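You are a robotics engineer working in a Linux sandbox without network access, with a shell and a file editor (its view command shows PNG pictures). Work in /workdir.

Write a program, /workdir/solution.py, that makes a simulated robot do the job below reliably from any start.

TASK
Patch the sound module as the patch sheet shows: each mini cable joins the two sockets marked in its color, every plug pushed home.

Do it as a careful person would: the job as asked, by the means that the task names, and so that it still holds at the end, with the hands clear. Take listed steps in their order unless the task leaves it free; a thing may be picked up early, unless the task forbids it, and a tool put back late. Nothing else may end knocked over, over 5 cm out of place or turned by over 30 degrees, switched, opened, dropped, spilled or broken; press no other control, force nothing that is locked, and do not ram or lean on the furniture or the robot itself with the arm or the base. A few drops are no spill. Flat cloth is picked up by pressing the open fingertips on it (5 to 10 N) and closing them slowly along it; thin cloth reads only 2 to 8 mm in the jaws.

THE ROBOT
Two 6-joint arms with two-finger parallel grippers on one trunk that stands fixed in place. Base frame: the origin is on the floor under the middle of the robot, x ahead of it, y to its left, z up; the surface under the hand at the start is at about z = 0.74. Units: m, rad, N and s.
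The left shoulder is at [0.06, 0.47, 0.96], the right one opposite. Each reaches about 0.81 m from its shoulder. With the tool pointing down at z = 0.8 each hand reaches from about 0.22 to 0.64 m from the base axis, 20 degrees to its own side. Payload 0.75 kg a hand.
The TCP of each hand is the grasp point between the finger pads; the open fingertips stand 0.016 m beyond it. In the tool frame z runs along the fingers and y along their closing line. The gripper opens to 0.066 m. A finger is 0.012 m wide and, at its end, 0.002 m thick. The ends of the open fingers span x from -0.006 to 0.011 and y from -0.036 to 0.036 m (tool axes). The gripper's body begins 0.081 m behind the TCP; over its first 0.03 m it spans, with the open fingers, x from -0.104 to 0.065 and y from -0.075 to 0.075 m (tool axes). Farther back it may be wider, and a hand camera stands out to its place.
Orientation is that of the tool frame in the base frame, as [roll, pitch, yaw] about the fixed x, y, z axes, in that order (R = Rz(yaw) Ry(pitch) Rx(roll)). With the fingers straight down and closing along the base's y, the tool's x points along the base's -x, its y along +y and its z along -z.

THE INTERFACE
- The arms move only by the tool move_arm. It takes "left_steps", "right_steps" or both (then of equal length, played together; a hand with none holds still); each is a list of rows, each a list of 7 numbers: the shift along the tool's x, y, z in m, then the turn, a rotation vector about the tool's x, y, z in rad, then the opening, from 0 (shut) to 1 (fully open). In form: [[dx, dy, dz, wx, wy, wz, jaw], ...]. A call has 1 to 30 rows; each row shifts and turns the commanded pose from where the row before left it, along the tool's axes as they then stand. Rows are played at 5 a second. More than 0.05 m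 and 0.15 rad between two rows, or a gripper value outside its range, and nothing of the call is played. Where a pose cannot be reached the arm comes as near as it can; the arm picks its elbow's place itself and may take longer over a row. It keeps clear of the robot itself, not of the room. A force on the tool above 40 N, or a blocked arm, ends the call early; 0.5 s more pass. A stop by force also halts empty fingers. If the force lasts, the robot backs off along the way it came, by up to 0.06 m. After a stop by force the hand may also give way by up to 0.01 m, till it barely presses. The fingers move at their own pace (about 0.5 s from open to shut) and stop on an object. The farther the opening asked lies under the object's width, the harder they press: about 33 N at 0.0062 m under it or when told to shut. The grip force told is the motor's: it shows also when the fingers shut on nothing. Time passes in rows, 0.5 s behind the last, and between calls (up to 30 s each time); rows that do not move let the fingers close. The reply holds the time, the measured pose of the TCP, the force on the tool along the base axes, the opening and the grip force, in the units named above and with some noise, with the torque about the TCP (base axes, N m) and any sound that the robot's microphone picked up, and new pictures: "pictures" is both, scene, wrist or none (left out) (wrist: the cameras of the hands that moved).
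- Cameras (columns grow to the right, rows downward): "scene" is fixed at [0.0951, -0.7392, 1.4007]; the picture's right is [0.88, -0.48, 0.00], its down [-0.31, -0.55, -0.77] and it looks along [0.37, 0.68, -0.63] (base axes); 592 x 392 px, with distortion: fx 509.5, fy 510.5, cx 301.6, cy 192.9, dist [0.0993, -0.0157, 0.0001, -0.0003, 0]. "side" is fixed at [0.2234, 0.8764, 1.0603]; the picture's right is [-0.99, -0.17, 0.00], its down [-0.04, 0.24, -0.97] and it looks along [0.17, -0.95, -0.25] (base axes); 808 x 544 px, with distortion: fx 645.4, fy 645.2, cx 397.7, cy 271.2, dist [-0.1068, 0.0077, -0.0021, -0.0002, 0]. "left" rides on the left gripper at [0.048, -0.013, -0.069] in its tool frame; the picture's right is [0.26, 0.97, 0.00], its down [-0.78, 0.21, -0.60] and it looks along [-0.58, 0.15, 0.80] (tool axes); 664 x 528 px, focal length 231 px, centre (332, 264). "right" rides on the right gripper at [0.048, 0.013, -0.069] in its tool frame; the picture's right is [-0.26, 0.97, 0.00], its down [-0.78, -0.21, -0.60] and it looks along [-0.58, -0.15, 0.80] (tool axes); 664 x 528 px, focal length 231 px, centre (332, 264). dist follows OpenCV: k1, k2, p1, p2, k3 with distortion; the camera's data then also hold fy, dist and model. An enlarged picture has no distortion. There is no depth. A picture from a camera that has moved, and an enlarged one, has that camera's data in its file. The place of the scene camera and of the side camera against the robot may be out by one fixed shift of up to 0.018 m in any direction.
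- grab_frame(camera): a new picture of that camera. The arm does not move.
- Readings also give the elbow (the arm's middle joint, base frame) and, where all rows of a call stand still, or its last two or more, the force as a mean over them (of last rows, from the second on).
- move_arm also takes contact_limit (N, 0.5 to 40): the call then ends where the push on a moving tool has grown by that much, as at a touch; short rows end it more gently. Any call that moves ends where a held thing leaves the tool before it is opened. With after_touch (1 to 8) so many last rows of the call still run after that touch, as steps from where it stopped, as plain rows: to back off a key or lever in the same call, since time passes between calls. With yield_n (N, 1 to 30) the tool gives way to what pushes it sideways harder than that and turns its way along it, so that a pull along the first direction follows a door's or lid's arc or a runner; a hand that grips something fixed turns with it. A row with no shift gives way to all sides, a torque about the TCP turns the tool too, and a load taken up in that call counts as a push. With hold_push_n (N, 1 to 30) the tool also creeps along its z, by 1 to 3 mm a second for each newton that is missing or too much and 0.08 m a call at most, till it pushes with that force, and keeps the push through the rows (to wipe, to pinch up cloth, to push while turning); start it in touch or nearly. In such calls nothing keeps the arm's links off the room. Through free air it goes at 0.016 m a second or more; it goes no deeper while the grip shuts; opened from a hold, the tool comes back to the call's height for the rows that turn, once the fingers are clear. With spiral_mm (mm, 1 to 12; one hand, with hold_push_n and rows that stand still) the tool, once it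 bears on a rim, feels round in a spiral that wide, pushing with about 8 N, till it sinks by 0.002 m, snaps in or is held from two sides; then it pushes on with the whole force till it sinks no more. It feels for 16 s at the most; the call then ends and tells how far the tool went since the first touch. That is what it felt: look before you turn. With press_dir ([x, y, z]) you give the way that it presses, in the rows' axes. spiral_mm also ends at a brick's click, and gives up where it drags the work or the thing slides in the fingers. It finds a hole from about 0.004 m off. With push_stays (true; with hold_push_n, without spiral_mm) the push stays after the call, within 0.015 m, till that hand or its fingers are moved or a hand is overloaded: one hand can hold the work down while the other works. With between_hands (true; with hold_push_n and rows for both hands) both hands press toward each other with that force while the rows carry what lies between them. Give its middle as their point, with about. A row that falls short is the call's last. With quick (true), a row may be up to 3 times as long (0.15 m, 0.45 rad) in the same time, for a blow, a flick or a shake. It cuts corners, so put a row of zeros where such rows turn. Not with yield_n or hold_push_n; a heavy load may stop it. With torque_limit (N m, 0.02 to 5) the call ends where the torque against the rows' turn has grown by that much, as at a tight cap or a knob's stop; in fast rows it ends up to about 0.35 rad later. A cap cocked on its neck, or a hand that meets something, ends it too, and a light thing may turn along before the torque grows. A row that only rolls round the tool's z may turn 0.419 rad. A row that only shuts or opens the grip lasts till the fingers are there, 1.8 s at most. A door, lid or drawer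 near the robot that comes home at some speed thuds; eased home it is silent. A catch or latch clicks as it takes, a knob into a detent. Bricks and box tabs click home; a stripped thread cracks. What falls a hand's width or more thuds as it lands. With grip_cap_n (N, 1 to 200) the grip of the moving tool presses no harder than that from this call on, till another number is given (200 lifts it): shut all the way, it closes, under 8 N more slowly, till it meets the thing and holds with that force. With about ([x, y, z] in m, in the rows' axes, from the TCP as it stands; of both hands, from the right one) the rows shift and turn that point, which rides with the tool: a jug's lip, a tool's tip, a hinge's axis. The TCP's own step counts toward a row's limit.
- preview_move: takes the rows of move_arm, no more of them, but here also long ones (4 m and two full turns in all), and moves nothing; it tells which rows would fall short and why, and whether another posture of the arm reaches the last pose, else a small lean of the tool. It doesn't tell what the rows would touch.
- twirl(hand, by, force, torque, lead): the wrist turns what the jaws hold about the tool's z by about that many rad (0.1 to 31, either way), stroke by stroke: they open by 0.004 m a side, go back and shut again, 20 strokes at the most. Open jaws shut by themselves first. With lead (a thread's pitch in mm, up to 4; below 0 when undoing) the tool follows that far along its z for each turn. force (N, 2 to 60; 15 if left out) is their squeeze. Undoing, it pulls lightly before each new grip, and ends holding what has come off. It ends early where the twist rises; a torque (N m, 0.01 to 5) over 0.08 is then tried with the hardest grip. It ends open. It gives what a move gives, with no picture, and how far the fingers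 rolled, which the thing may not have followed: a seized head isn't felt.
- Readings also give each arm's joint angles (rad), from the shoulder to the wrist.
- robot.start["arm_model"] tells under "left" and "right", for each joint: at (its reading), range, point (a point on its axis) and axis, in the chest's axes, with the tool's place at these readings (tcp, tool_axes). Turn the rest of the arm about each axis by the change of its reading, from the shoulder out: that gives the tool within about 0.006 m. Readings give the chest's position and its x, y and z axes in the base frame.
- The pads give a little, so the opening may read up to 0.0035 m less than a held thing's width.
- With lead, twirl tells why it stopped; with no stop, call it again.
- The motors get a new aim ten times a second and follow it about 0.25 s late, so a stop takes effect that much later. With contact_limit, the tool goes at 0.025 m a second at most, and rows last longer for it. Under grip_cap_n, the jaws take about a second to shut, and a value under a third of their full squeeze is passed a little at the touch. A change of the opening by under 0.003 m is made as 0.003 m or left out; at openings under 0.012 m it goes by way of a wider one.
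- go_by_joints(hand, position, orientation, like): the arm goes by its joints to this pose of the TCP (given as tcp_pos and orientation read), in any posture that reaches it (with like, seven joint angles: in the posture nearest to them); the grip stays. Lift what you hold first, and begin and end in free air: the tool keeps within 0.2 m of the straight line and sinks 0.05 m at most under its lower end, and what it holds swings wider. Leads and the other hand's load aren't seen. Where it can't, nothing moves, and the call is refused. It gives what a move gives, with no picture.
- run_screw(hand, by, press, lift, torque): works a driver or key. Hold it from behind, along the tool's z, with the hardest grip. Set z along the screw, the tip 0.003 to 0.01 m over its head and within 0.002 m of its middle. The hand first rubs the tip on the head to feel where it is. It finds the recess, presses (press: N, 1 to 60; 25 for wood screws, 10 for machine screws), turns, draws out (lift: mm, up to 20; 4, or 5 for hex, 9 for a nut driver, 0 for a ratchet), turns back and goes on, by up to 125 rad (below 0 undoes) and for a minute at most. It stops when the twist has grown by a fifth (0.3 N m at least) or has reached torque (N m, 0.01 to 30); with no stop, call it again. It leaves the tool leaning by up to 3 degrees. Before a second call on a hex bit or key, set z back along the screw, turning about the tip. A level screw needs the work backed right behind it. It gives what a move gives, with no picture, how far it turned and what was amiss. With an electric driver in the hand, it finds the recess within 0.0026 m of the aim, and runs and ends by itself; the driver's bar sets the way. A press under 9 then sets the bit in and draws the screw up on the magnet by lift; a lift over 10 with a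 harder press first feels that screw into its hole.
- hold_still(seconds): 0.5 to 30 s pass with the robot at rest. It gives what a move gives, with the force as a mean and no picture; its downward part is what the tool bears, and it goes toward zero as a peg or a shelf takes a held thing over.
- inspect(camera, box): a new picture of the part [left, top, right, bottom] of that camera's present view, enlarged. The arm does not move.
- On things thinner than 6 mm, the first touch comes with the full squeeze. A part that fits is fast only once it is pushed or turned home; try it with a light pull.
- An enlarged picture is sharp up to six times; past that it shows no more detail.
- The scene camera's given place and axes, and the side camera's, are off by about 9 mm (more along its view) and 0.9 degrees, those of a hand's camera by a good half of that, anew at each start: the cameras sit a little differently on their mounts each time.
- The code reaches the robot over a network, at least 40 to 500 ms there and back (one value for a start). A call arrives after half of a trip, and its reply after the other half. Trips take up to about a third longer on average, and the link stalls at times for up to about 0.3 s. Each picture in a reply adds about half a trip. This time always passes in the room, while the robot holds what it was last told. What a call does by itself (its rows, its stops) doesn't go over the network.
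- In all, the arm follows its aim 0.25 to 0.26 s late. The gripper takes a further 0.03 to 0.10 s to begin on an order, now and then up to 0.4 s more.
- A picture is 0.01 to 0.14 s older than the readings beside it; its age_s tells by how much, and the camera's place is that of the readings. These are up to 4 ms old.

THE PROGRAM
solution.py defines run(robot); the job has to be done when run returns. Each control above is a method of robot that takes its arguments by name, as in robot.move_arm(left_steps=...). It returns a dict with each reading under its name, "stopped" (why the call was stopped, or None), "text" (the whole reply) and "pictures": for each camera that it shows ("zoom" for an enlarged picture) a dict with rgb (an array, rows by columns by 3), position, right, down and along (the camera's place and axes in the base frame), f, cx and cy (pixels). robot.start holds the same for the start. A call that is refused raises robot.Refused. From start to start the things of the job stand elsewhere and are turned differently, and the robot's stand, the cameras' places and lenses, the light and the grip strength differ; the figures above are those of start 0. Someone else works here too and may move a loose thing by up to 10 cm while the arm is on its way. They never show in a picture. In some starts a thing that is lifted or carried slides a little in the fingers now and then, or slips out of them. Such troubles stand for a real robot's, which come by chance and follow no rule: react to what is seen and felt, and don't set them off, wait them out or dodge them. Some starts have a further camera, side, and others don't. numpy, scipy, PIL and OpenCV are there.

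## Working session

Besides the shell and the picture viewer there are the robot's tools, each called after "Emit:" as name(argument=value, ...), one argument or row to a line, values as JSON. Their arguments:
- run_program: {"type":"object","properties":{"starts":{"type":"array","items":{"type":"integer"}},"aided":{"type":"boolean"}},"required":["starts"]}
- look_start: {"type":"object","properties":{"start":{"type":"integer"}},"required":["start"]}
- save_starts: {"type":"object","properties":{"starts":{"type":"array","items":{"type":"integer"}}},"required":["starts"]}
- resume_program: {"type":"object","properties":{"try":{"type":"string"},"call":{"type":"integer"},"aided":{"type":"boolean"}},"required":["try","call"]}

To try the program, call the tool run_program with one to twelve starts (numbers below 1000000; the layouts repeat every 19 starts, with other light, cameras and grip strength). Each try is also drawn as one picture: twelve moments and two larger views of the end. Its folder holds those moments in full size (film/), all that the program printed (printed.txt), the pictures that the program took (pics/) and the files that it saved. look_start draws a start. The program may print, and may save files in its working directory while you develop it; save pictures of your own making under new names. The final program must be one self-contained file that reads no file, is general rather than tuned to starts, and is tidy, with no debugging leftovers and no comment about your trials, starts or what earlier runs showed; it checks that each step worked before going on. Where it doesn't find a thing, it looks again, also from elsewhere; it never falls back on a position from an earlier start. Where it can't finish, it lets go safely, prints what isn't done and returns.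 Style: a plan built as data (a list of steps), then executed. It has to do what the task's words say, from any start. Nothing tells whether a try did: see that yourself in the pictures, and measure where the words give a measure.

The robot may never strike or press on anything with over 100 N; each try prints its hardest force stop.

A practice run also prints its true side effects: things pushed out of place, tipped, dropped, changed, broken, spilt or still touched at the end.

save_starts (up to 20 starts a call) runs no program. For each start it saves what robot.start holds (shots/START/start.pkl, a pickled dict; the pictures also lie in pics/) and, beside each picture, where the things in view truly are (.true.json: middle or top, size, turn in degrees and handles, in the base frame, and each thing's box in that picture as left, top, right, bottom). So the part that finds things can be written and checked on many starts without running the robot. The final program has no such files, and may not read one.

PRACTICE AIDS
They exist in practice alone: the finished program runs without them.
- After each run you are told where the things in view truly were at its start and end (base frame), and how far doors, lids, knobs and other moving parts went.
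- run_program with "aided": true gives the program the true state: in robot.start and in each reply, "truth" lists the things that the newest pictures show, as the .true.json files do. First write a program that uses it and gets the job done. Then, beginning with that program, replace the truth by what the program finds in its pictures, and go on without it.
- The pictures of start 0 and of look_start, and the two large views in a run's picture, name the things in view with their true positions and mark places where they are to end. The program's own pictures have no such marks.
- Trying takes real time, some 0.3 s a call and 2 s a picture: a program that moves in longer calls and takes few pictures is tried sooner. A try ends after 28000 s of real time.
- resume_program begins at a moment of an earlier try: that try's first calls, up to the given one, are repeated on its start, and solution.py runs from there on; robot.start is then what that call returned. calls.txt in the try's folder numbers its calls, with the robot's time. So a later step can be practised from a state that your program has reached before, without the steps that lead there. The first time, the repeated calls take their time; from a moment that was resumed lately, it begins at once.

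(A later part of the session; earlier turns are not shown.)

```bash
cd /workdir && cat src/e_plug.py src/f_world.py
```

```text
# --------------------------------------------------------------------- plugs
# A plug's frame has its origin at the pin's tip and its z along the pin, away from the cable.

PIN, BARREL_END, PLUG_END = 0.014, 0.040, 0.050
PIN_RADIUS, BARREL_RADIUS = 0.00175, 0.0055
PLUG_MIDDLE = 0.027


def plug_frame(point, axis, back=0.0):
    """The frame of a plug whose axis passes through point, so far back from its tip."""
    return frame(aligning(Z, axis), point + back * axis)


def on_axis(plug, back):
    return plug[:3, 3] - np.multiply.outer(back, plug[:3, 2])


def near_rim(plug, eye):
    """The point of the barrel's front rim that is nearest to the eye."""
    middle = on_axis(plug, PIN)
    return middle + BARREL_RADIUS * np.cross(plug[:3, 2], unit(np.cross(eye - middle, plug[:3, 2])))


def plug_radius(back):
    return np.interp(back, (0, 0.0025, PIN, PIN + 1e-6, BARREL_END, BARREL_END + 1e-6, PLUG_END, PLUG_END + 1e-6),
                     (0.001, PIN_RADIUS, PIN_RADIUS, BARREL_RADIUS, BARREL_RADIUS, 0.0045, 0.0028, PIN_RADIUS))


# Points of a plug's outline: how far back they lie, their angle round the axis from its near side, which way is
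# outward (aside, ahead), and whether the plug's colour ends there.
BACKS, ROUND, ASIDE, AHEAD, COLOURED = np.transpose(
    [(back, sign * angle * DEG, sign * aside, ahead, coloured) for backs, angles, aside, ahead, coloured in (
        ([PIN + 2e-6], [25, 45, 62], 0, 1, 1),  # the front rim, against what is behind it
        ([PIN + 2e-6], [25, 45, 62], 0, 1, 0),  # its near arc, where the front face shows
        ([*np.linspace(0.0155, 0.0385, 9), 0.042, 0.045, 0.048], [90], 1, 0, 1),  # barrel and cone
        ([BARREL_END], [20, 45, 70], 0, -1, 0),  # the rear rim
        ([0.0035, 0.0065, 0.0095], [90], 1, 0, 0),  # the pin
        ([0.0012], [90], 1, 0.3, 0), ([0], [15, 45], 0, 1, 0))  # its tip
     for back in backs for angle in angles for sign in (-1, 1)])
RADII = plug_radius(BACKS)
WITHIN = np.r_[6:12, 6:len(BACKS)]  # the points within which the colour is looked for: the front face may be dark


def outline_pixels(picture, tips, axes):
    """The outline of a plug, or of each of a stack, and steps of a millimetre outward from it."""
    tips, axes = tips[..., None, :], axes[..., None, :]
    side = unit(np.cross(axes, tips))
    near, middles = np.cross(axes, side), tips - BACKS[:, None] * axes
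    far_arc = (AHEAD == 1) & ((COLOURED > 0) | (BACKS == 0)) & ((middles * axes).sum(-1) < 0)
    nearness = np.where(ASIDE, (RADII / abs((tips * near).sum(-1))).clip(0, 1), np.cos(ROUND) * np.where(far_arc, -1, 1))
    points = middles + RADII[:, None] * (np.sin(ROUND)[:, None] * side + nearness[..., None] * near)
    seen = picture.pixel(points)
    outward = unit(picture.pixel(points + 0.001 * (ASIDE[:, None] * side + AHEAD[:, None] * axes)) - seen)
    return seen, outward * 0.001 * picture.focus / length(middles)[..., None]


def contrast(picture, pixels, steps):
    """How unlike the picture is a step before and a step behind each pixel."""
    before, behind = sample(picture.smooth, pixels - steps), sample(picture.smooth, pixels + steps)
    return np.sqrt(2 * abs(before - behind).sum(-1) / (before + behind).sum(-1)).clip(0, 0.8)


def plug_merits(picture, likeness, tips, axes):
    """How well each of a stack of plugs agrees with the picture's edges and colours; about 1 for a true one."""
    seen, outward = outline_pixels(picture, tips, axes)
    pixel = 1 / np.median(length(outward))
    edges = sum(contrast(picture, seen, step * outward) for step in (max(0.12, 0.6 * pixel), max(0.4, 1.2 * pixel)))
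    gate = sample(likeness, seen - 2 * outward)[..., WITHIN] - sample(likeness, seen + 1.2 * outward)
    merits = np.where(COLOURED, 0.7 * gate + edges * (0.4 + 0.55 * gate.clip(0)), 0.65 * edges)
    return np.where(picture.shows(seen) & picture.clear(seen), merits, 0.4 + 0.45 * COLOURED).mean(-1)


def varied(plug, shifts, tilts):
    """Tips and axes of a plug whose middle is shifted and whose axis is tilted by these vectors."""
    axes = unit(plug[:3, 2] + tilts)
    return on_axis(plug, PLUG_MIDDLE) + shifts + PLUG_MIDDLE * axes, axes


def search_plug(picture, likeness, plug, ranges):
    """The plug near a guess that agrees best with the picture, found by differential evolution, and its merit.

    ranges are three vectors by which the guess may be shifted and two by which it may be tilted.
    """
    def placed(tries):
        return varied(plug, tries[..., :3] @ ranges[:3], tries[..., 3:] @ ranges[3:])

    def merits(tries):
        return plug_merits(picture, likeness, *placed(tries)) - 0.03 * length(tries) ** 2

    chance, crowd = np.random.default_rng(0), 100
    tries = chance.uniform(-1, 1, (8 * crowd, 5))
    scores = merits(tries)
    tries, scores = tries[np.argsort(-scores)[:crowd]], np.sort(scores)[::-1][:crowd]
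    for _ in range(36):
        a, b, leader = chance.integers([[crowd], [crowd], [crowd // 6]], size=(3, crowd))
        rivals = tries + chance.uniform(0.3, 0.9, (crowd, 1)) * (tries[np.argsort(-scores)[leader]] - tries + tries[a] - tries[b])
        rival_scores = merits(rivals)
        tries, scores = np.where((rival_scores > scores)[:, None], rivals, tries), np.maximum(rival_scores, scores)
    return plug_frame(*placed(tries[scores.argmax()])), scores.max()


def find_tip(picture, plug):
    """The pixel of the middle of the pin's tip, from its chamfered outline; None unless that is plain to see."""
    axis, side = plug[:3, 2], unit(np.cross(plug[:3, 2], plug[:3, 3]))
    near = np.cross(axis, side)
    backs, signs = combinations(np.array([0.0004, 0.001, 0.0016, 0.0022, 0.003]), (-1, 1))
    points = np.vstack([on_axis(plug, backs) + np.outer(signs * plug_radius(backs), side),
                        plug[:3, 3] + np.outer((-0.0005, 0, 0.0005), side) + 0.0009 * np.sign(plug[:3, 3] @ axis) * near])
    steps = 0.0003 * np.vstack([np.outer(signs, side) + 0.3 * axis, [axis] * 3])
    onward, aside = np.linspace(-0.0016, 0.0016, 17), np.linspace(-0.0008, 0.0008, 9)
    points = points + np.outer(onward, axis)[:, None, None] + np.outer(aside, side)[:, None]
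    scores = contrast(picture, picture.pixel(points), picture.pixel(points + steps) - picture.pixel(points)).clip(0, 0.6).mean(2)
    (onward,), (strength,) = peaks(scores.max(1)[None], onward)
    (aside,), _ = peaks(scores.max(0)[None], aside)
    seen = picture.pixel(plug[:3, 3] + onward * axis + aside * side)
    return seen if strength > 0.35 and abs(onward) < 0.0013 and picture.shows(seen, 3) else None


def refined(picture, plug, whole):
    """A plug that is nearly right, pulled onto the edges nearest to its outline; whole means that its tip shows."""
    def placed(step):
        return varied(plug, 0.0015 * step[:3], 0.03 * plug[:3, :2] @ step[3:])

    step, offsets = np.zeros(5), np.linspace(-1, 1, 21)
    for _ in range(2):
        seen, outward = outline_pixels(picture, *placed(step))
        scale, outward = length(outward).mean(), unit(outward)
        span, noise = max(0.6 * scale, 2), 0.25 + 0.05 * scale
        lines = seen[:, None] + outward[:, None] * span * offsets[:, None]
        offset, strength = peaks(contrast(picture, lines, outward[:, None] * max(0.05 * scale, 0.7)) * (1 - 0.3 * offsets ** 2), offsets)
        found = seen + outward * (offset * span)[:, None]
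        usable = picture.shows(seen, 3) & picture.clear(seen) & (strength > 0.15) & (BACKS > (0.002 if whole else 0.008))
        tip = find_tip(picture, plug_frame(*placed(step))) if whole and scale > 2 else None

        def misses(step):
            across = ((outline_pixels(picture, *placed(step))[0] - found) * outward).sum(1)
            return np.r_[across / noise, (0, 0) if tip is None else (picture.pixel(placed(step)[0]) - tip) / noise, step]

        for width in (4, 2.5, 1.5):
            miss = misses(step)
            slopes = np.transpose([100 * (misses(step + nudge) - miss) for nudge in np.eye(5) / 100])
            pull = slopes.T * np.r_[usable * (0.12 + 0.18 * COLOURED) / (1 + (miss[:-7] / width) ** 2) ** 2, 0.6, 0.6, np.ones(5)]
            step = step - np.linalg.solve(pull @ slopes, pull @ miss)
    refined.last = tip  # DEV
    return plug_frame(*placed(step))


def fit_plug(picture, likeness, plug, ranges, whole=True):
    """A plug's frame in the camera and its merit, searched for around a guess. Deep shade may be of any colour."""
    shade = 0.5 * np.clip((45 - picture.level) / 20, 0, 1)
    soft = blur(np.maximum(likeness, shade), 0.0005 * picture.focus / length(plug[:3, 3]))
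    plug, merit = search_plug(picture, soft, plug, ranges)
    fit_plug.rough = plug  # DEV
    return refined(picture, plug, whole), merit


def view_ranges(plug, depth, tilt):
    """Search ranges for a plug whose place in the picture is known better than its depth and its tilt."""
    sight = unit(on_axis(plug, PLUG_MIDDLE))
    side = unit(np.cross(plug[:3, 2], sight))
    return np.array([0.003 * side, 0.007 * np.cross(side, sight), depth * sight, 0.25 * side, tilt * np.cross(side, plug[:3, 2])])


@functools.cache
def plug_template(angle, cell):
    """Weights that reward a plug's colour on its body and punish it around; centred on its middle."""
    half = int(0.034 / cell) + 1
    x, y = (np.indices((6 * half + 3,) * 2) - (3 * half + 1)) * cell / 3
    back = PLUG_MIDDLE - x * np.cos(angle) - y * np.sin(angle)
    aside = abs(y * np.cos(angle) - x * np.sin(angle))
    body = (back > PIN) & (back < 0.058) & (aside < plug_radius(back))
    around = (back > 0.005) & (back < 0.058) & (aside < 0.0095) & ((back < PIN - 0.001) | (aside > plug_radius(back) + 0.001))
    weights = (body / body.sum() - around / around.sum()).astype(np.float32)
    return 9 * cv2.resize(weights, (2 * half + 1,) * 2, interpolation=cv2.INTER_AREA)


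def spot_plugs(picture, likeness, plane, spread, swing, scales):
    """Rough frames of plug-shaped patches in a plane, the likeliest first.

    They lie within spread of the plane's origin and point within swing of its x.
    """
    cell = 0.0014
    axis = np.arange(-spread - 0.035, spread + 0.035, cell)
    x, y = np.meshgrid(axis, axis, indexing="ij")
    points = carry(plane, np.stack([x, y, 0 * x], -1))
    pixels = picture.pixel(points)
    soft = blur(likeness, max(0.3, 0.4 * cell * picture.focus / length(plane[:3, 3])))
    flat = sample(soft, pixels) * picture.shows(pixels) * (np.hypot(x, y) < spread + 0.035)
    rows, columns = np.nonzero(blur(flat, 2) > 0.55)
    if not len(rows):
        return []
    window = np.s_[max(0, rows.min() - 25):rows.max() + 25, max(0, columns.min() - 25):columns.max() + 25]
    flat, points = flat[window], points[window]
    angles = np.arange(-swing, swing + 0.01, 12 * DEG)
    kinds = list(itertools.product(angles, scales))
    scores = np.array([cv2.filter2D(flat, -1, plug_template(angle, cell / scale)) for angle, scale in kinds])
    best = scores.max(0)
    tops = np.argwhere((best == cv2.dilate(best, np.ones((13, 13)))) & (best > 0.33))
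    plugs = []
    for i, j in tops[np.argsort(-best[tuple(tops.T)])[:4]]:
        angle, scale = kinds[scores[:, i, j].argmax()]
        plugs.append(plug_frame(points[i, j] / scale, plane[:3, :3] @ about(Z, angle)[:, 0], PLUG_MIDDLE))
    return plugs



# ------------------------------------------------------------------ obstacles

# The robot's deck and the arms' bases, as poses and half sizes.
BODY = [(shift((0, 0, 0.735)), (0.17, 0.65, 0.1))] + [(shift((0.06, y, 0.92)), (0.08, 0.08, 0.09)) for y in (-0.47, 0.47)]


class World:
    """What is known of the room: boxes for the arms to keep clear of."""

    def __init__(self):
        self.panel = self.sheet = None
        self.wiring = {}  # for each colour, the two sockets that it is to join
        self.entered = {}  # for each socket that has a pin in it, the plug's colour
        self.seated = set()  # the sockets whose plugs are pushed home
        self.hanging = None  # a box round the cable that hangs from a hand, while the other one is after it

    def place_panel(self, sightings):
        turn = np.mean([rotation_vector(panel)[2] for panel in sightings])
        self.panel = frame(about(Z, turn), [*np.mean(sightings, 0)[:2, 3], PANEL_Z])

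    def forget(self, socket):
        """Note that a socket is empty again."""
        del self.entered[socket]
        self.seated.discard(socket)

    def socket(self, socket):
        return carry(self.panel, PANEL.dot(socket))

    def plug_box(self, socket):
        return frame(self.panel[:3, :3], self.socket(socket) + 0.024 * Z), (0.005, 0.005, 0.024)

    def boxes(self, standing=None):
        """Poses and half sizes: the table, the robot's body, the module, its plugs and the sheet."""
        boxes = [(shift((0.7, 0, TABLE_Z - 0.1)), (0.6, 1.5, 0.1))] + BODY
        if self.panel is not None:
            boxes += [(self.panel @ shift((-0.009, 0, -0.025)), (0.092, 0.166, 0.025)),
                      (self.panel @ shift((0.052, 0.048, 0.009)), (0.011, 0.083, 0.009))]
            boxes += [self.plug_box(socket) for socket in (self.entered if standing is None else standing)]
        if self.sheet is not None:
            half = (SHEET_TOP - SHEET_FOOT) / 2
            boxes.append((self.sheet @ shift((SHEET_FOOT + half, 0, -0.1)), (half + 0.01, SHEET_SIDE + 0.015, 0.11)))
        return boxes

    def gaps(self, arm, joints, opening=None, boxes=None):
        """For each posture, the arm's gap to each box (last axis); negative where they overlap."""
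        centres, radii = arm.spheres(joints, opening)
        gaps = []
        for pose, half in boxes or self.boxes():
            beyond = abs((centres - pose[:3, 3]) @ pose[:3, :3]) - half
            gaps.append((length(beyond.clip(0)) + beyond.max(-1).clip(None, 0) - radii).min(-1))
        return np.stack(gaps, -1)


def box_along(a, b, radius):
    return frame(aligning(Z, unit(b - a)), (a + b) / 2), (radius, radius, length(b - a) / 2)


def crowding(gaps, room):
    """A cost that grows as gaps fall below room, and steeply where things overlap."""
    return (1 - gaps / room).clip(0) ** 2 + 300 * (-0.003 - gaps).clip(0)


def gap_between(arms, postures):
    """The least gap between the two arms, for each pair of postures."""
    (a, a_radii), (b, b_radii) = (arm.spheres(joints) for arm, joints in zip(arms, postures))
    return (length(a[..., :, None, :] - b[..., None, :, :]) - a_radii[:, None] - b_radii).min((-1, -2))


def shortfall(gaps, wanted):
    """How far gaps along a way fall below what is wanted, or below what its two ends have."""
    return max(0, (np.minimum(wanted, np.minimum(gaps[0], gaps[-1])) - gaps).max())
```

```bash
cd /workdir && cat src/g_rig.py src/h_survey.py
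```

```text
# ------------------------------------------------------------ moving, looking

ROW_SHIFT, ROW_TURN, CALL_ROWS = 0.047, 0.142, 28
CABLE_REACH = 0.21
DETOURS = sorted(itertools.product((0, 0.03, 0.07, 0.12, -0.04), (0, 0.04, 0.08, 0.13)), key=length)


def row_sizes(aims):
    """For each step of the arms' joint commands, its size as a share of what one row may have."""
    steps = np.array([arm.steps(aim) for arm, aim in aims.items()])
    return np.maximum(length(steps[..., :3]) / ROW_SHIFT, length(steps[..., 3:]) / ROW_TURN).max(0)


def resampled(track, way, marks):
    return np.transpose([np.interp(marks, way, joint) for joint in track.T])


class Rig:
    """Both arms: straight moves, routes around obstacles, pushes, grips and pictures."""

    def __init__(self, robot, world):
        self.robot, self.world = robot, world
        self.arms = [Arm(name, robot.start) for name in HANDS]
        self.dropped = {}
        self.chance, self.whim = np.random.default_rng(0), 0.0  # after trouble, choices vary a little

    def other(self, arm):
        return self.arms[arm is self.arms[0]]

    def read(self, reply):
        for arm in self.arms:
            arm.read(reply)
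        return reply

    def check_grips(self):
        lost = [arm for arm in self.arms if arm.grip and arm.opening < 0.004]
        for arm in lost:
            colour, arm.grip = arm.grip.colour, None
            self.dropped[colour] = arm.pose[:3, 3]
        if lost:
            raise Trouble(f"the {colour} cable slipped out of the {lost[0].name} hand")

    def command(self, aims, free=False, **options):
        """One call of move_arm through joint commands for some arms; returns its reply. Free moves touch nothing."""
        before = {arm: arm.joints for arm in aims}
        way = np.r_[0, np.cumsum(np.floor(row_sizes(aims) / 1.04) + 1)]  # a step that is too long is split
        aims = {arm: resampled(aim, way, np.arange(way[-1] + 1)) for arm, aim in aims.items()}
        rows = {arm.name + "_steps": [[*row, arm.jaw] for row in arm.steps(aim).tolist()] for arm, aim in aims.items()}
        reply = self.read(self.robot.move_arm(**rows, **options))
        short = re.search(r"out of reach.*?row (\d+)", reply["text"])
        for arm, aim in aims.items():
            aim = aim[:int(short[1])] if short else aim
            arm.lead = np.zeros(6) if reply["stopped"] else aim[-1] - arm.joints
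            if free and not reply["stopped"]:
                arm.follow(before[arm], aim)
        return {**reply, "short": bool(short)}

    def play(self, tracks, pace=0.85, eased=False, **options):
        """Play joint tracks of equal length, one for each moving arm.

        pace is the share of full speed. An eased move starts and ends softly, so that cables swing little.
        With a contact limit, tells whether a touch ended the move.
        """
        aims = {arm: arm.aims(track) for arm, track in tracks.items()}
        way = np.r_[0, np.cumsum(row_sizes(aims) + 1e-9)]
        rows = way[-1] / pace * (np.pi / 2 if eased else 1)
        calls = int(rows / CALL_ROWS) + 1
        shares = np.linspace(0, 1, int(rows / calls) + 2)
        for done in range(calls):
            marks = way[-1] * (done + (np.sin(shares * np.pi / 2) ** 2 if eased else shares)) / calls
            reply = self.command({arm: resampled(aim, way, marks) for arm, aim in aims.items()}, free=True, **options)
            astray = max(abs(arm.lead).max() for arm in aims)
            for arm in aims:
                arm.lead = arm.lead.clip(-arm.play(arm.joints), arm.play(arm.joints))
            self.check_grips()
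            if reply["stopped"] and "contact_limit" in options:
                return True
            if reply["stopped"] or reply["short"] or astray > 0.1:
                raise Trouble(f"a move ended early ({reply['stopped'] or 'it fell short'})")
        return False

    def track(self, arm, poses):
        """Joints through poses that begin near the present one."""
        joints, margin = arm.solve(poses)
        if margin.min() < -0.12 or abs(np.diff([arm.joints, *joints], axis=0)).max() > 0.6:
            raise Trouble(f"the {arm.name} hand cannot go straight there")
        return joints

    def straight(self, arm, pose, pace=0.6, **options):
        """Move the tool along a straight line."""
        return self.play({arm: self.track(arm, blend(arm.pose, pose, np.linspace(0, 1, 13)[1:]))}, pace, **options)

    def withdraw(self, arm, distance):
        """Draw the hand back along its fingers, or more steeply upward where it lacks room."""
        rises = np.array([0, 0.5, 1, 2, 6])
        poses = shift(distance * unit(np.outer(rises, Z) - arm.pose[:3, 2])) @ arm.pose
        joints, margin = arm.solve(poses)
        other = self.other(arm)
        gaps = np.c_[self.world.gaps(arm, joints), gap_between((arm, other), (joints, other.joints))]
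        costs = 0.2 * np.sqrt(rises) + crowding(gaps, 0.025).sum(1) + (1 - margin / 0.05).clip(0) ** 2
        self.straight(arm, poses[costs.argmin()], pace=0.4)

    def nudge(self, arm, turns, free=True):
        """Turn the shoulder and the wrist from where they stand by each row of turns; the other joints relax."""
        aims = arm.aims(arm.joints + turns)
        aims[1:] = np.where(SHOULDER + WRIST, aims[1:], arm.joints)
        if self.command({arm: aims}, free)["stopped"]:
            raise Trouble(f"the {arm.name} hand has met something")
        self.check_grips()

    def press(self, arm, poses, forces):
        """Go through poses, one a row, with the joints wound up to push straight down with these forces."""
        aims = arm.aims(self.track(arm, poses)) + np.outer([0, *forces], arm.give(-Z))
        reply = self.command({arm: aims})
        if reply["short"]:
            self.set_jaw(arm, arm.jaw * FULL_OPENING)
        self.check_grips()
        return reply

    def tether(self, places):
        """The length spanned by a cable that is held at both ends, for the hands at these places."""
        ends = [place for arm, place in zip(self.arms, places) if arm.grip]
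        held = [arm.grip.colour for arm in self.arms if arm.grip]
        ends += [self.world.socket(socket) + 0.02 * Z for socket, colour in self.world.entered.items() if [colour] == held]
        return length(ends[0] - ends[1]) if len(ends) == 2 else np.zeros(len(places[0]))

    def way(self, arm, goal, detour, floor):
        """The way to joint angles, bowed up and inward by a detour: joints, places, and its lack of room."""
        parts = np.linspace(0, 1, 25)
        joints = arm.joints + np.outer(parts, goal - arm.joints)
        poses = arm.links(joints)[0]
        if any(detour):
            bow = np.sin(np.pi * parts)[:, None] ** 0.7
            poses = shift(bow * (detour[0] * Z + detour[1] * level(arm.shoulder - poses[:, :3, 3]))) @ poses
            joints, margin = arm.solve(poses)
            if margin.min() < min(0, margin[0]) - 0.02 or abs(np.diff(joints, axis=0)).max() > 0.45:
                return joints, poses[:, :3, 3], np.inf
        lack = shortfall(self.world.gaps(arm, joints), 0.035) + shortfall(poses[:, 2, 3] - floor, 0)
        if self.world.hanging and not arm.grip:
            lack += 0.3 * shortfall(self.world.gaps(arm, joints, boxes=[self.world.hanging]), 0.035)
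        return joints, poses[:, :3, 3], lack

    def ways(self, goals, floor):
        """The joint tracks to goals with the least detours that leave room, and their lack of room."""
        way = functools.cache(lambda arm, detour: self.way(arm, goals.get(arm, arm.joints), detour, floor))
        choices = itertools.product(*(DETOURS if arm in goals else DETOURS[:1] for arm in self.arms))
        least, best = np.inf, None
        for detours in sorted(choices, key=lambda detours: length(detours).sum()):
            tracks, places, lacks = zip(*map(way, self.arms, detours))
            lack = sum(lacks) + shortfall(CABLE_REACH - self.tether(places), 0)
            if lack < least:
                lack += shortfall(gap_between(self.arms, tracks), 0.04)
            if lack < least:
                least, best = lack, tracks
            if least < 0.003:
                break
        return {arm: track[1:] for arm, track in zip(self.arms, best) if arm in goals}, least

    def route(self, goals, floor=0.0):
        """Move arms to joint goals, clear of things and above a floor; together, or else one after the other."""
        tracks, lack = self.ways(goals, floor)
        if lack > 0.015 and len(goals) == 2:
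            for first in self.arms:
                postures = [goals[arm] if arm is first else arm.joints for arm in self.arms]
                places = [arm.links(joints)[0][None, :3, 3] for arm, joints in zip(self.arms, postures)]
                early, early_lack = self.ways({first: goals[first]}, floor)
                if early_lack < 0.01 and gap_between(self.arms, postures) > 0.04 and self.tether(places) < CABLE_REACH + 0.02:
                    self.play(early, eased=bool(first.grip))
                    tracks, lack = self.ways(goals, floor)
                    break
        if lack > 0.035:
            raise Trouble("there is no clear way for the hands")
        self.play(tracks, eased=any(arm.grip for arm in goals))

    def cheapest(self, arm, poses, costs, what, room=0.03, further=lambda joints: 0):
        """The joints of the reachable pose that costs least, obstacles and further costs included."""
        joints, margin = arm.solve(poses)
        costs = costs + cramp(margin) + self.whim * self.chance.normal(size=len(margin))
        best = np.argsort(costs)[:150]
        costs = costs[best] + 2 * crowding(self.world.gaps(arm, joints[best]), room).sum(-1) + further(joints[best])
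        if costs.min() == np.inf:
            raise Trouble(f"the {arm.name} hand cannot reach {what}")
        return joints[best[costs.argmin()]]

    def wait(self, seconds):
        self.read(self.robot.hold_still(seconds=seconds))
        self.check_grips()

    def set_jaw(self, arm, opening, **options):
        """Open or shut the fingers where the hand stands, with the joints relaxed."""
        arm.jaw = opening / FULL_OPENING
        self.command({arm: np.array([arm.joints + arm.lead, arm.joints])}, **options)

    def look(self, arm, target=None, size=0.0):
        """A picture from the hand, enlarged to about size metres around a target; fingers marked as hidden."""
        if target is None:
            picture = Picture(self.robot.grab_frame(camera=arm.name)["pictures"][arm.name])
        else:
            point, lens = carry(inverse(arm.pose @ arm.mount), target), arm.lens
            half = lens.size / 2 * min(1, size * lens.focus / max(point[2], 0.05) / lens.size[1])
            middle = np.clip(lens.pixel(point), half, lens.size - half)
            box = np.r_[middle - half, middle + half].round().astype(int).tolist()
            picture = Picture(self.robot.inspect(camera=arm.name, box=box)["pictures"]["zoom"])
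            for sign in [-arm.side] if arm.grip else [-1, 1]:
                picture.hide(carry(inverse(arm.mount), finger_corners(arm.opening, sign)))
        picture.pose = arm.pose @ arm.mount
        return picture


def cramp(margin):
    """A cost for postures near the joints' limits; infinite beyond them."""
    return np.where(margin > 0, (1 - margin / 0.25).clip(0) ** 2, np.inf)


# ------------------------------------------------------------- finding things

def levelled(camera, board, slope=0.0):
    """A board's pose in the base frame, with the tilt error of the camera's pose taken out."""
    seen = camera @ board
    up = seen[:3, :3] @ (np.sin(slope), 0, np.cos(slope))
    return shift(camera[:3, 3]) @ frame(aligning(up, Z)) @ shift(-camera[:3, 3]) @ seen


# How a plug is searched for: how far it may be turned in its expected plane and tilted out of it, how much nearer
# it may be than that plane, and the least merit that convinces.
Search = collections.namedtuple("Search", "swing tilt scales merit")
LYING_ANYWHERE, LYING_NEAR = Search(np.pi, 0.12, (1, 1.2), 0.8), Search(36 * DEG, 0.04, (0.85, 1, 1.18), 0.74)
HANGING_ANYWHERE = Search(72 * DEG, 0.5, (0.5, 0.64, 0.8, 1, 1.25, 1.55), 0.76)
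HANGING_NEAR = Search(36 * DEG, 0.4, (0.85, 1, 1.18), 0.84)


def plugs_in(picture, colour, plane, spread, search):
    """Plugs of a colour in a picture, as frames in the base frame, the most convincing first."""
    likeness, plane = picture.likeness(colour), inverse(picture.pose) @ plane
    fits = [fit_plug(picture, likeness, plug, view_ranges(plug, 0.2 * length(plug[:3, 3]), search.tilt))
            for plug in spot_plugs(picture, likeness, plane, spread, search.swing, search.scales)]
    plugs_in.last = fits  # DEV
    least = max([search.merit] + [merit - 0.2 for _, merit in fits])
    return [picture.pose @ plug for plug, merit in sorted(fits, key=lambda fit: -fit[1]) if merit > least]


class Survey:
    """Finds the module, the sheet and the loose cables with the hands' cameras."""

    def __init__(self, rig):
        self.rig, self.world, self.arms = rig, rig.world, rig.arms
        self.lying = {}

    def view(self, arm, target, distance, pitch=0.0):
        """Joints that point the hand at a target from a distance, near the wished pitch."""
        turns, tilts, rolls, ways = combinations(np.arange(-90, 91, 15) * DEG, np.arange(-15, 46, 7.5) * DEG,
                                                 np.arange(-90, 91, 30) * DEG, distance * np.array([1, 1.2, 1.45]))
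        poses = frame(attitude(turns, pitch + tilts, rolls), target) @ shift(np.outer(-ways, Z) - 0.02 * X)
        wished = attitude(0, pitch)
        costs = 3 * length(poses[:, :3, 2] - wished[:, 2]) + length(poses[:, :3, 0] - wished[:, 0]) + 2 * ways / distance
        return self.rig.cheapest(arm, poses, costs, "a view", room=0.06)

    def find_module(self):
        """Find the panel from above, and see where each camera sits on its hand."""
        guess, panels, unseen = shift((0.43, 0, PANEL_Z)), [], list(self.arms)
        for pitch, x in ((8, 0.32), (-5, 0.3), (25, 0.34), (15, 0.26)):
            self.rig.route({arm: arm.solve(frame(attitude(0, pitch * DEG), (x, 0.13 * arm.side, 1.1)))[0]
                            for arm in self.arms})
            for arm in self.arms:
                picture = self.rig.look(arm)
                mount = find_mount(picture, arm.mount, arm.opening) if arm in unseen else None
                if mount is not None:
                    arm.mount = mount
                    unseen.remove(arm)
                camera = arm.pose @ arm.mount
                panel = PANEL.find(picture, inverse(camera) @ guess, 0.17)
                if panel is not None:
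                    panels.append(levelled(camera, panel))
            if len(panels) >= 2 and not unseen:
                break
        if unseen or not panels or np.ptp(panels, axis=0)[:3, 3].max() > 0.06:
            raise Trouble("the module was not seen clearly")
        self.world.place_panel(panels)

    def read_sheet(self):
        """Find the sheet behind the module and read which sockets each colour joins."""
        guess = frame(about(Y, -SHEET_SLOPE), self.world.panel[:3, 3] + (0.22, 0, 0.135))
        self.world.sheet = guess @ shift(0.04 * Z)
        for arm in sorted(self.arms, key=lambda arm: -arm.side * guess[1, 3]) * 2:
            other = self.rig.other(arm)
            self.rig.route({arm: self.view(arm, guess[:3, 3], 0.36, 60 * DEG), other: other.home})
            picture = self.rig.look(arm, guess[:3, 3] - 0.02 * Z, 0.46)
            sheet = SHEET.find(picture, inverse(picture.pose) @ guess, 0.13)
            if sheet is None:
                continue
            guess = levelled(picture.pose, sheet, SHEET_SLOPE)
            guess[2, 3] = TABLE_Z - SHEET_FOOT * np.sin(SHEET_SLOPE)
            self.world.sheet = guess
            discs = picture.pixel(carry(sheet, SHEET.dots[:, None] + 0.004 * about(Z, np.arange(6))[..., 0]))
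            if not (picture.shows(discs) & picture.clear(discs)).all():
                continue
            shares = {colour: sample(picture.likeness(colour), discs).mean(1) for colour in COLOURS}
            wiring = {colour: [socket for socket, part in zip(SOCKETS, share) if part > 0.6]
                      for colour, share in shares.items() if share.max() > 0.6}
            if wiring and all(len(sockets) == 2 for sockets in wiring.values()):
                self.world.wiring = wiring
                return
        raise Trouble("the patch sheet could not be read")

    def places(self):
        """Places to search: beside the module first, then all around it and on it."""
        return [carry(self.world.panel, (x, y, TABLE_Z - PANEL_Z))
                for x, y in ((-0.05, 0.3), (-0.05, -0.3), (-0.15, 0.2), (-0.15, -0.2), (-0.15, 0), (0.08, 0.27),
                             (0.08, -0.27), (-0.14, 0.42), (-0.14, -0.42), (0.03, 0.45), (0.03, -0.45), (0, 0.08), (0, -0.08))]

    def note_plugs(self, picture, colour, place, spread, scales):
        """The plugs of a colour that lie around a place; remembers where they are."""
        plane = shift([*place[:2], TABLE_Z + 0.008])
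        plugs = plugs_in(picture, colour, plane, spread, np.pi, scales, (0.015, 0.15))[:2]
        if plugs:
            self.lying[colour] = np.mean([on_axis(plug, PLUG_MIDDLE) for plug in plugs], 0)
        return plugs

    def find_cables(self):
        """Look at the table on both sides of the module and note where the plugs lie."""
        places = dict(zip(self.arms, self.places()))
        self.rig.route({arm: self.view(arm, place, 0.3, 5 * DEG) for arm, place in places.items()})
        for arm, place in places.items():
            picture = self.rig.look(arm, place, 0.46)
            for colour in self.world.wiring:
                self.note_plugs(picture, colour, place, 0.24, (1,))

    def search(self, colour):
        """Look for a cable where it fell or last lay, then all around; yields pictures and the plugs in them."""
        known = [self.rig.dropped.pop(colour, None), self.lying.get(colour)]
        for place in [place for place in known if place is not None] + self.places():
            place = np.array([*place[:2], TABLE_Z])
            arm = min(self.arms, key=lambda arm: length(place - arm.shoulder))
            other = self.rig.other(arm)
            over_module = (abs(carry(inverse(self.world.panel), place)[:2]) < (0.13, 0.19)).all()
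            arm.jaw, other.jaw, arm.grip, other.grip = 1.0, 1.0, None, None
            self.rig.route({arm: self.view(arm, place, 0.22 if over_module else 0.15), other: other.home})
            picture = self.rig.look(arm, place, 0.26)
            plugs = self.note_plugs(picture, colour, place, 0.16, (1, 1.2))
            if plugs:
                yield picture, plugs
```

```bash
cd /workdir && cat src/i_hold.py
```

```text
# ------------------------------------------------------------- holding plugs

class Hold:
    """A way to hold a plug.

    angle is that between the fingers and the pin, which leans toward the camera; the fingers
    meet the axis so far back from the pin's tip, and so deep along their own length.
    """

    def __init__(self, angle, back, depth):
        self.angle, self.back = np.asarray(angle), back
        self.point = np.array([FINGER_MIDDLE, 0, FINGER_END - depth])

    def tool(self, plug, closing):
        """Tool poses that hold the plug so, once fingers that close along the given directions have squared it."""
        axis, angle = unit(plug[:3, 2] - (closing @ plug[:3, 2])[..., None] * closing), self.angle[..., None]
        z = axis * np.cos(angle) + np.cross(axis, closing) * np.sin(angle)
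        axes = np.stack(np.broadcast_arrays(np.cross(closing, z), closing, z), -1)
        return frame(axes, on_axis(plug, self.back) - axes @ self.point)

    def plug(self):
        """The plug's frame in the tool frame."""
        return plug_frame(self.point, about(Y, self.angle)[:, 2], self.back)


# Holds for plugging in; the flatter ones reach farther.
INSERTS = [Hold(angle * DEG, 0.030, 0.009) for angle in (48, 51.5, 55)]
# A hold that keeps the fingers clear of a cable that curls behind its plug.
BY_THE_FRONT = Hold(75 * DEG, 0.021, 0.008)
PICK_DEPTH, NARROW, ONE_PLUG = 0.0038, 0.024, (0.006, 0.0115)
CABLE, HANGING_Z, CLOSE = 0.3, 1.0, 0.025


class Grip:
    """What a hand holds: a cable's colour and the plug's frame in the tool frame."""

    def __init__(self, colour, plug):
        self.colour, self.plug, self.sightings = colour, plug, []
        self.socket = None  # the socket that the pin is in
        self.evaded = []  # for each try that the cable's other plug has evaded, the way that the hand leant

    def note(self, plug, eye, whole):
        """Take in one more sighting from the eye: the median of the last few counts, till the plug is seen to move.

        One that may not show the pin's tip counts only if there is no better one.
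        """
        if length(unit(near_rim(plug, eye) - eye) - unit(near_rim(self.plug, eye) - eye)) > 0.004:
            self.sightings.clear()
        if whole or not self.sightings:
            self.sightings.append(on_axis(plug, np.array([0, BARREL_END])))
        tip, rear = np.median(self.sightings[-5:], 0)
        self.plug = plug_frame(tip, unit(tip - rear))

    def misfit(self):
        """How far the plug is from sitting as it should for plugging in; up to 1 is good."""
        axis, offset = self.plug[:3, 2], self.plug[:3, 3] - INSERTS[0].point
        return max(abs(np.cross(offset, axis)[1]) / 0.005, abs(offset @ axis - 0.031) / 0.007,
                   abs(np.arctan2(axis[0], axis[2]) / DEG - 48) / 11, abs(axis[1]) / 0.3) if self.sightings else np.inf


def upright(held, point, back, headings):
    """Tool poses, toward the headings, that have a held plug pin down through point, so far back from its tip."""
    axes = aligning(held[:3, 2], -Z)
    axes = about(Z, headings - np.arctan2(axes[1, 2], axes[0, 2])) @ axes
    return frame(axes, point - axes @ on_axis(held, back))


def facing(plug):
    """A frame at the plug's middle with x along its pin and z toward the origin, as far as that goes."""
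    middle, x = on_axis(plug, PLUG_MIDDLE), plug[:3, 2]
    y = unit(np.cross(x, middle))
    return frame(np.transpose([x, y, np.cross(x, y)]), middle)


def fit_grip(arm, picture, whole):
    """Measure in a picture how the plug sits in the fingers; tells whether it was seen."""
    grip, tool, fits = arm.grip, inverse(arm.mount), []
    likeness, between = picture.likeness(grip.colour), tool @ frame(about(X, np.pi / 2))
    for slide in (0, -0.006, 0.006, -0.012, 0.012):
        fits.append(fit_plug(picture, likeness, tool @ grip.plug @ shift(slide * Z), between, (0.002, 0.2), whole))
        if fits[-1][1] > 0.72:
            break
    plug, share = max(fits, key=lambda fit: fit[1])
    g = arm.mount @ plug; print('   grip', round(share, 2), (carry(inverse(g), INSERTS[0].point) * 1e3).round(1), np.degrees(np.arctan2(g[:2, 2], g[2, 2])).round(1))  # DEV
    if share > 0.5:
        grip.note(arm.mount @ plug, arm.mount[:3, 3], whole)
    return share > 0.5


class Handling:
    """Picks a cable up and passes its ends between the hands till both hold them fit to plug in."""

    def __init__(self, rig, survey):
        self.rig, self.survey, self.world, self.arms = rig, survey, rig.world, rig.arms

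    def glimpse(self, arm, colour, plug, spread, hanging):
        """The plugs that one picture shows around the expected one, the nearest first."""
        middle = on_axis(plug, PLUG_MIDDLE)
        picture = self.rig.look(arm, middle, 2 * spread + 0.06)
        plane, eye = picture.pose @ facing(inverse(picture.pose) @ plug), picture.pose[:3, 3]
        swing, scales = (72 * DEG, (0.5, 0.64, 0.8, 1, 1.25, 1.55)) if spread > 0.04 else (36 * DEG, (0.85, 1, 1.18))
        seen = plugs_in(picture, colour, plane, spread, swing, scales, (spread, 0.3) if hanging else (spread / 3, 0.06), hanging)
        seen = [plug for plug in seen if length(np.cross(unit(on_axis(plug, PLUG_MIDDLE) - eye), middle - eye)) < 1.3 * spread]
        return sorted(seen, key=lambda plug: length(on_axis(plug, PLUG_MIDDLE) - middle))

    def sight(self, arm, colour, plug, spreads, hanging=True):
        """The plug that is expected about there, as the hand sees it now; what a wide look finds is looked at closely."""
        for spread in spreads:
            for seen in self.glimpse(arm, colour, plug, spread, hanging)[:2]:
                closer = self.glimpse(arm, colour, seen, CLOSE, hanging) if spread > 0.05 and hanging else [seen]
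                if closer:
                    return closer[0]
            print('   not seen', spread)  # DEV
            self.rig.wait(1)
        raise Trouble(f"the {colour} plug is not where it was expected")

    def shut(self, arm, colour, hold, **options):
        self.rig.set_jaw(arm, 0, **options)
        print('   shut', round(arm.opening, 4), arm.force)  # DEV
        if not ONE_PLUG[0] < arm.opening < ONE_PLUG[1]:
            raise Trouble(f"the {arm.name} hand did not get the {colour} plug alone")
        arm.grip = Grip(colour, hold.plug())

    def see_grip(self, arm, whole=True):
        picture = self.rig.look(arm, carry(arm.pose, on_axis(arm.grip.plug, 0.022)), 0.06)
        if not fit_grip(arm, picture, whole):
            arm.grip.sightings.clear()

    # ---- picking a cable off the table

    def pick_options(self, picture, colour, plug):
        """For each hand its best way to pick a lying plug, as (cost, arm, plug, hold, pose).

        No cable should lie under the fingers, nor across the plug, least of all ahead of the fingers.
        """
        rolls, angles, backs = combinations(np.arange(-30, 31, 10) * DEG, np.arange(75, 126, 10) * DEG, np.linspace(0.021, 0.033, 4))
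        flat = plug_frame(on_axis(plug, PLUG_MIDDLE), level(plug[:3, 2]), PLUG_MIDDLE)
        across = np.cross(Z, flat[:3, 2])
        poses = Hold(angles, backs, PICK_DEPTH).tool(flat, about(flat[:3, 2], rolls) @ -across)
        likeness = {name: picture.likeness(name) for name in COLOURS}

        def covered(points, colours):
            pixels = picture.pixel(carry(inverse(picture.pose), points))
            return np.max([sample(likeness[name], pixels) for name in colours], 0) > 0.6

        along, aside = combinations(np.linspace(-0.008, 0.008, 13), np.r_[-0.016:-0.007:0.001, 0.0075:0.017:0.001])
        clutter = covered(on_axis(plug, backs[:, None] + along) + np.outer(aside, across) - 0.003 * Z, COLOURS).mean(1)
        along = np.arange(0.002, 0.07, 0.001)
        crossed = covered(on_axis(plug, along) + 0.004 * Z, set(COLOURS) - {colour})
        burden = (crossed * np.where(along < backs[:, None] + 0.008, 3, 1)).max(1)
        for arm in self.arms:
            joints, margin = arm.solve(poses)
            costs = (3 * (angles - 85 * DEG) ** 2 + 8 * rolls ** 2 + 40 * abs(backs - 0.028)
                     + 5 * np.tanh(8 * clutter) + burden + length(plug[:3, 3] - arm.shoulder)
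                     + crowding(self.world.gaps(arm, joints, NARROW)[:, 1:] - 0.003, 0.025).sum(1)
                     + cramp(np.minimum(margin, arm.solve(shift(0.06 * Z) @ poses)[1]))
                     + self.rig.whim * self.rig.chance.normal())
            best = costs.argmin()
            print('      option', arm.name, costs[best].round(1), clutter[best].round(2), burden[best]) if costs[best] < 9 else 0  # DEV
            yield costs[best], arm, plug, Hold(angles[best], backs[best], PICK_DEPTH), poses[best]

    def pick(self, colour):
        """Find the cable, pick it up by one of its plugs and lift it till the other one hangs free."""
        self.world.hanging = None
        for picture, plugs in self.survey.search(colour):
            options = [option for plug in plugs for option in self.pick_options(picture, colour, plug)]
            cost, arm, plug, hold, pose = min(options, key=lambda option: option[0])
            print('   pick', [round(float(o[0]), 2) for o in options], arm.name, plug[:3, 3].round(3), np.degrees(hold.angle).round(), hold.back)  # DEV
            if cost < 17:
                break
        else:
            raise Trouble(f"no {colour} plug was found within reach")
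        other = self.rig.other(arm)
        arm.jaw = NARROW / FULL_OPENING
        self.rig.route({arm: arm.solve(shift(0.05 * Z) @ pose)[0], other: other.home})
        self.touch_down(arm, self.come_over(arm, colour, plug, hold) + 0.002)
        self.rig.set_jaw(arm, 0, grip_cap_n=14)
        if arm.opening > ONE_PLUG[1]:
            self.pass_over_neighbour(arm)
        self.rig.straight(arm, shift(0.01 * Z) @ arm.pose, pace=0.35)
        self.shut(arm, colour, hold, grip_cap_n=200)
        # Drawn forward first, the plug comes out from under a cable that lies across it.
        draws = np.linspace(0, 0.06, 7)
        poses = shift(np.outer(draws, level(plug[:3, 2])) + 0.02 * Z) @ arm.pose
        joints, margin = arm.solve(poses)
        room = np.minimum(self.world.gaps(arm, joints)[:, 1:].min(1), margin)
        self.rig.straight(arm, poses[(draws + 5 * np.minimum.accumulate(room).clip(None, 0.02)).argmax()], pace=0.35)
        self.rig.straight(arm, shift(0.05 * Z) @ arm.pose)
        self.lift(arm)
        self.see_grip(arm)

    def come_over(self, arm, colour, plug, hold):
        """By sight, bring the open fingers a little above a lying plug; tells how far they have to sink then."""
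        first = plug
        for tries in range(7):
            if abs(plug[2, 2]) < 0.25:
                plug = plug_frame(on_axis(plug, PLUG_MIDDLE), level(plug[:3, 2]), PLUG_MIDDLE)
            plug = self.sight(arm, colour, plug, (CLOSE, 0.045, 0.07), hanging=False)
            if length(level(plug[:3, 2]) - level(first[:3, 2])) > 20 * DEG:
                raise Trouble(f"the {colour} plug has been moved")
            way = on_axis(plug, hold.back) + 0.009 * Z - carry(arm.pose, hold.point)
            misses = way @ level(plug[:3, 2]) / 0.004, way @ arm.pose[:3, 1] / 0.005, way[2] / 0.005
            print('   over', (np.array(misses) * (4, 5, 5)).round(1), plug[:3, 3].round(4), plug[:3, 2].round(2), arm.force)  # DEV
            if length(np.array(misses)) < max(1, 0.3 * tries + 0.1):
                return 0.009 - way[2]
            if length(way[:2]) > 0.01:
                way[2] += 0.016
            self.rig.straight(arm, shift(way) @ arm.pose, pace=0.45)
        raise Trouble(f"the {arm.name} hand does not get over the {colour} plug")

    def touch_down(self, arm, distance):
        """Lower the fingertips till they rest lightly on the table."""
        z = arm.pose[2, 3]  # DEV
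        self.rig.press(arm, shift(np.outer((0.4, 0.8, 1, 1), -distance * Z)) @ arm.pose, (0, 1, 2, -2))
        print('   touch', round((z - arm.pose[2, 3]) * 1e3, 1), arm.pose[2, 3].round(4), arm.force)  # DEV

    def pass_over_neighbour(self, arm):
        """Another cable is caught beside the plug: narrow the fingers above it, so that they come down inside it."""
        low = arm.pose
        print('   neighbour', round(arm.opening, 4))  # DEV
        self.rig.set_jaw(arm, 0.018)
        for _ in range(4):
            if arm.pose[2, 3] < low[2, 3] + 0.0035:
                self.rig.straight(arm, shift(0.0055 * Z) @ low)
        self.rig.set_jaw(arm, 0.0115)
        self.touch_down(arm, arm.pose[2, 3] - low[2, 3] + 0.002)
        self.rig.set_jaw(arm, 0)

    def lift(self, arm):
        """Raise the held end, as nearly straight up as the arm can, till the cable hangs clear."""
        outward = level(arm.pose[:3, 3] - arm.shoulder)
        pitches, reaches = combinations(np.arange(0, 131, 10) * DEG, np.arange(-0.15, 0.151, 0.03))
        poses = frame(about(np.cross(outward, Z), pitches) @ arm.pose[:3, :3],
                      (*arm.pose[:2, 3], HANGING_Z + 0.27) + np.outer(reaches, outward))
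        self.rig.route({arm: self.rig.cheapest(arm, poses, pitches + 15 * abs(reaches), "up")})

    # ---- taking the hanging end

    def middle(self):
        """Where the hands meet: over the module, so that a cable that slips lands within reach."""
        return np.array([np.clip(self.world.panel[0, 3] - 0.07, 0.31, 0.44), 0, HANGING_Z])

    def presenting(self, arm):
        """Joints that hold the cable's end so that its other plug hangs in the middle.

        One finger is above the other, so a pull cannot swivel the plug, and the cable leaves on the robot's side.
        """
        turns, pitches, rolls = combinations(np.arange(20, 101, 10) * DEG, np.arange(50, 101, 10) * DEG, np.arange(60, 106, 15) * DEG)
        axes = attitude(-arm.side * turns, pitches, arm.side * rolls)
        cable_end = self.middle() + (0, 0.02 * arm.side, CABLE + 0.01) + 0.02 * axes @ arm.grip.plug[:3, 2]
        poses = frame(axes, cable_end - axes @ on_axis(arm.grip.plug, PLUG_END))
        costs = 0.5 * abs(turns - 60 * DEG) + abs(pitches - 80 * DEG) + abs(rolls - 90 * DEG)
        return self.rig.cheapest(arm, poses, costs, "the middle", further=lambda joints: 0.5 * abs(joints - arm.joints).max(1))

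    def letting_hang(self, arm, hanging):
        """Joints that hold the plug pin down at a place."""
        outward, turns = level(hanging - arm.shoulder), np.arange(-70, 71, 10) * DEG
        poses = upright(arm.grip.plug, hanging, PLUG_MIDDLE, np.arctan2(outward[1], outward[0]) + turns)
        costs = abs(turns) + 3 * cramp(arm.solve(shift(-0.06 * Z) @ np.array([poses, retracted(poses, 0.07)]))[1].min(0))
        return self.rig.cheapest(arm, poses, costs, "the middle", further=lambda joints: 0.3 * abs(joints - arm.joints).max(1))

    def approach(self, arm, plug, hold, distance, inertia):
        """Joints that stand a distance short of holding a hanging plug, with the hand clear of its cable."""
        other = self.rig.other(arm)
        turns, leans = combinations(np.arange(-70, 71, 10) * DEG, np.arange(-35, 36, 7) * DEG)
        sideways = unit(np.cross(-plug[:3, 2], about(Z, turns) @ level(plug[:3, 3] - arm.shoulder)))
        poses = hold.tool(plug, np.cos(leans)[:, None] * sideways + np.outer(np.sin(leans), plug[:3, 2]))
        body = hand_spheres(arm.side, FULL_OPENING)[:BODY_SPHERES]
        centres = body[:, :3] @ np.swapaxes(poses[:, :3, :3], 1, 2) + poses[:, None, :3, 3]
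        rear = on_axis(plug, 0.065)
        cable = np.vstack([np.linspace(rear, end, 20) for end in (self.middle() + CABLE * Z, rear + 0.2 * Z, on_axis(plug, 0.14))])
        gaps = (length(centres[:, :, None] - cable) - body[:, 3:]).min((1, 2))
        costs = (7 * (1 - gaps / 0.065).clip(0) ** 2 + 3 * leans ** 2 + 0.5 * turns ** 2 + 2 * cramp(arm.solve(poses)[1] / 1.3)
                 + sum(3 * (1 - length(poses[:, :3, 0] - way) / 0.7).clip(0) for way in other.grip.evaded[-2:]))

        def further(joints):
            near = arm.solve(retracted(arm.links(joints)[0], -distance))[0]
            gaps = gap_between((arm, other), (np.array([joints, near]), other.joints)).min(0)
            return inertia * abs(joints - arm.joints).max(1) + 5 * crowding(gaps, 0.05)

        j = self.rig.cheapest(arm, retracted(poses, distance), costs, "the hanging plug", further=further); k = abs(arm.solve(retracted(poses, distance))[0] - j).sum(1).argmin(); print('   approach', round(turns[k] / DEG), round(leans[k] / DEG), round(gaps[k], 3), j.round(2), plug[:3, 3].round(3), plug[:3, 2].round(2)); return j  # DEV
        return self.rig.cheapest(arm, retracted(poses, distance), costs, "the hanging plug", further=further)

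    def come_round(self, arm, colour, plug, hold):
        """By sight, bring the open fingers round a hanging plug."""
        first, dodges = plug, 0
        for tries in range(8):
            before, plug = plug, self.sight(arm, colour, plug, (CLOSE, 0.045, 0.08))
            dodges += tries > 1 and length(on_axis(plug, hold.back) - on_axis(before, hold.back)) > 0.011
            if dodges > 1 or length(plug[:3, 2] - first[:3, 2]) > 30 * DEG:
                raise Trouble(f"the {arm.name} hand pushes the {colour} plug away")
            offset = carry(inverse(arm.pose), on_axis(plug, hold.back)) - hold.point
            pose = hold.tool(plug, arm.pose[:3, 1])
            turn = length(rotation_vector(inverse(arm.pose) @ pose)) if tries < 4 else 0
            misses = offset @ about(Y, hold.angle) / (0.003, 0.007, 0.0035)
            print('   home', (offset @ about(Y, hold.angle) * 1e3).round(1), round(turn / DEG, 1), plug[:3, 2].round(2), arm.force)  # DEV
            if max(length(misses), turn / (4 * DEG)) < max(1, 0.3 * tries + 0.1):
                return
            if turn < 2.5 * DEG:
                pose = arm.pose @ shift(offset)
            if length(offset) > 0.04 or abs(offset[1]) > arm.opening / 2 - 0.012:
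                pose = retracted(pose, 0.022)
            self.rig.straight(arm, pose, pace=0.45)
        raise Trouble(f"the {arm.name} hand does not get round the {colour} plug")

    def let_hang(self, taker, holder):
        """Bring the taker's end down and let it hang. A cable keeps its bends, so it is first drawn nearly straight."""
        self.rig.route({holder: self.presenting(holder), taker: self.letting_hang(taker, self.middle() + (0, 0.02 * holder.side, 0.04))})
        top, bottom = carry(holder.pose, on_axis(holder.grip.plug, PLUG_END + 0.01)), carry(taker.pose, on_axis(taker.grip.plug, PLUG_END))
        self.rig.straight(taker, shift(top - (CABLE - 0.008) * Z - bottom) @ taker.pose, contact_limit=14)
        print('   stretched', (top - bottom).round(3), round(taker.opening, 4), taker.force, holder.force)  # DEV
        taker.grip, holder.grip.evaded = None, []
        self.rig.set_jaw(taker, FULL_OPENING)
        self.rig.straight(taker, retracted(taker.pose, 0.08))
        return self.sight(taker, holder.grip.colour, plug_frame(top - (CABLE - 0.01) * Z, -Z, PLUG_END), (0.06, 0.12))

    def find_hanging(self, taker, holder, hold):
        """Hold the cable up in the middle and find its free plug; a curled cable hangs less far down."""
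        taker.jaw = 1.0
        for rise, distance in ((0, 0.14), (0.09, 0.17), (0, 0.22)):
            plug = plug_frame(self.middle() + rise * Z, -Z, PLUG_MIDDLE)
            goals = {} if rise or distance > 0.2 else {holder: self.presenting(holder)}
            self.rig.route({**goals, taker: self.approach(taker, plug, hold, distance, 0 if goals else 0.4)}, floor=HANGING_Z + 0.22)
            self.rig.wait(1.5)
            with contextlib.suppress(Trouble):
                return self.sight(taker, holder.grip.colour, plug, (0.08, 0.14))
            self.rig.check_grips()
        raise Trouble("the cable's free plug was not seen")

    def take_hanging(self, taker, hold):
        """Let the cable hang from the other hand, and take its free end."""
        holder = self.rig.other(taker)
        grip, top = holder.grip, self.middle() + CABLE * Z
        if len(grip.evaded) % 3 == 2 and not taker.grip:
            hold = BY_THE_FRONT
        self.world.hanging = box_along(self.middle(), top, 0.02)
        plug = self.let_hang(taker, holder) if taker.grip else self.find_hanging(taker, holder, hold)
        self.world.hanging = box_along(plug[:3, 3], top, 0.015)
        self.rig.route({taker: self.approach(taker, plug, hold, 0.08, 0.4)})
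        grip.evaded.append(taker.pose[:3, 0])
        self.come_round(taker, grip.colour, plug, hold)
        self.shut(taker, grip.colour, hold)
        grip.evaded, self.world.hanging = [], None
        self.rig.straight(taker, shift(0.045 * Z) @ retracted(taker.pose, 0.02))
        self.see_grip(taker)

    def spread(self):
        """Hold both ends side by side and leaning forward, so that the slack falls away from the hands."""
        self.rig.route({arm: arm.solve(frame(attitude(-35 * DEG * arm.side, 15 * DEG), self.middle() + (0, 0.105 * arm.side, 0.08)))[0]
                        for arm in self.arms})

    def lay_down(self):
        """Let go of a held cable, low over the table beside the module."""
        for arm in sorted(self.arms, key=lambda arm: arm.pose[2, 3]):
            if arm.grip and not self.rig.other(arm).grip and arm.grip.colour not in self.world.entered.values():
                self.lift(arm)
                place = self.survey.places()[arm.side < 0]
                for distance in (0.3, 0.04):
                    self.rig.route({arm: self.survey.view(arm, place, distance)})
            if arm.grip:
                self.rig.dropped[arm.grip.colour], arm.grip = arm.pose[:3, 3], None
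                self.rig.set_jaw(arm, NARROW)
                self.rig.withdraw(arm, 0.06)
```

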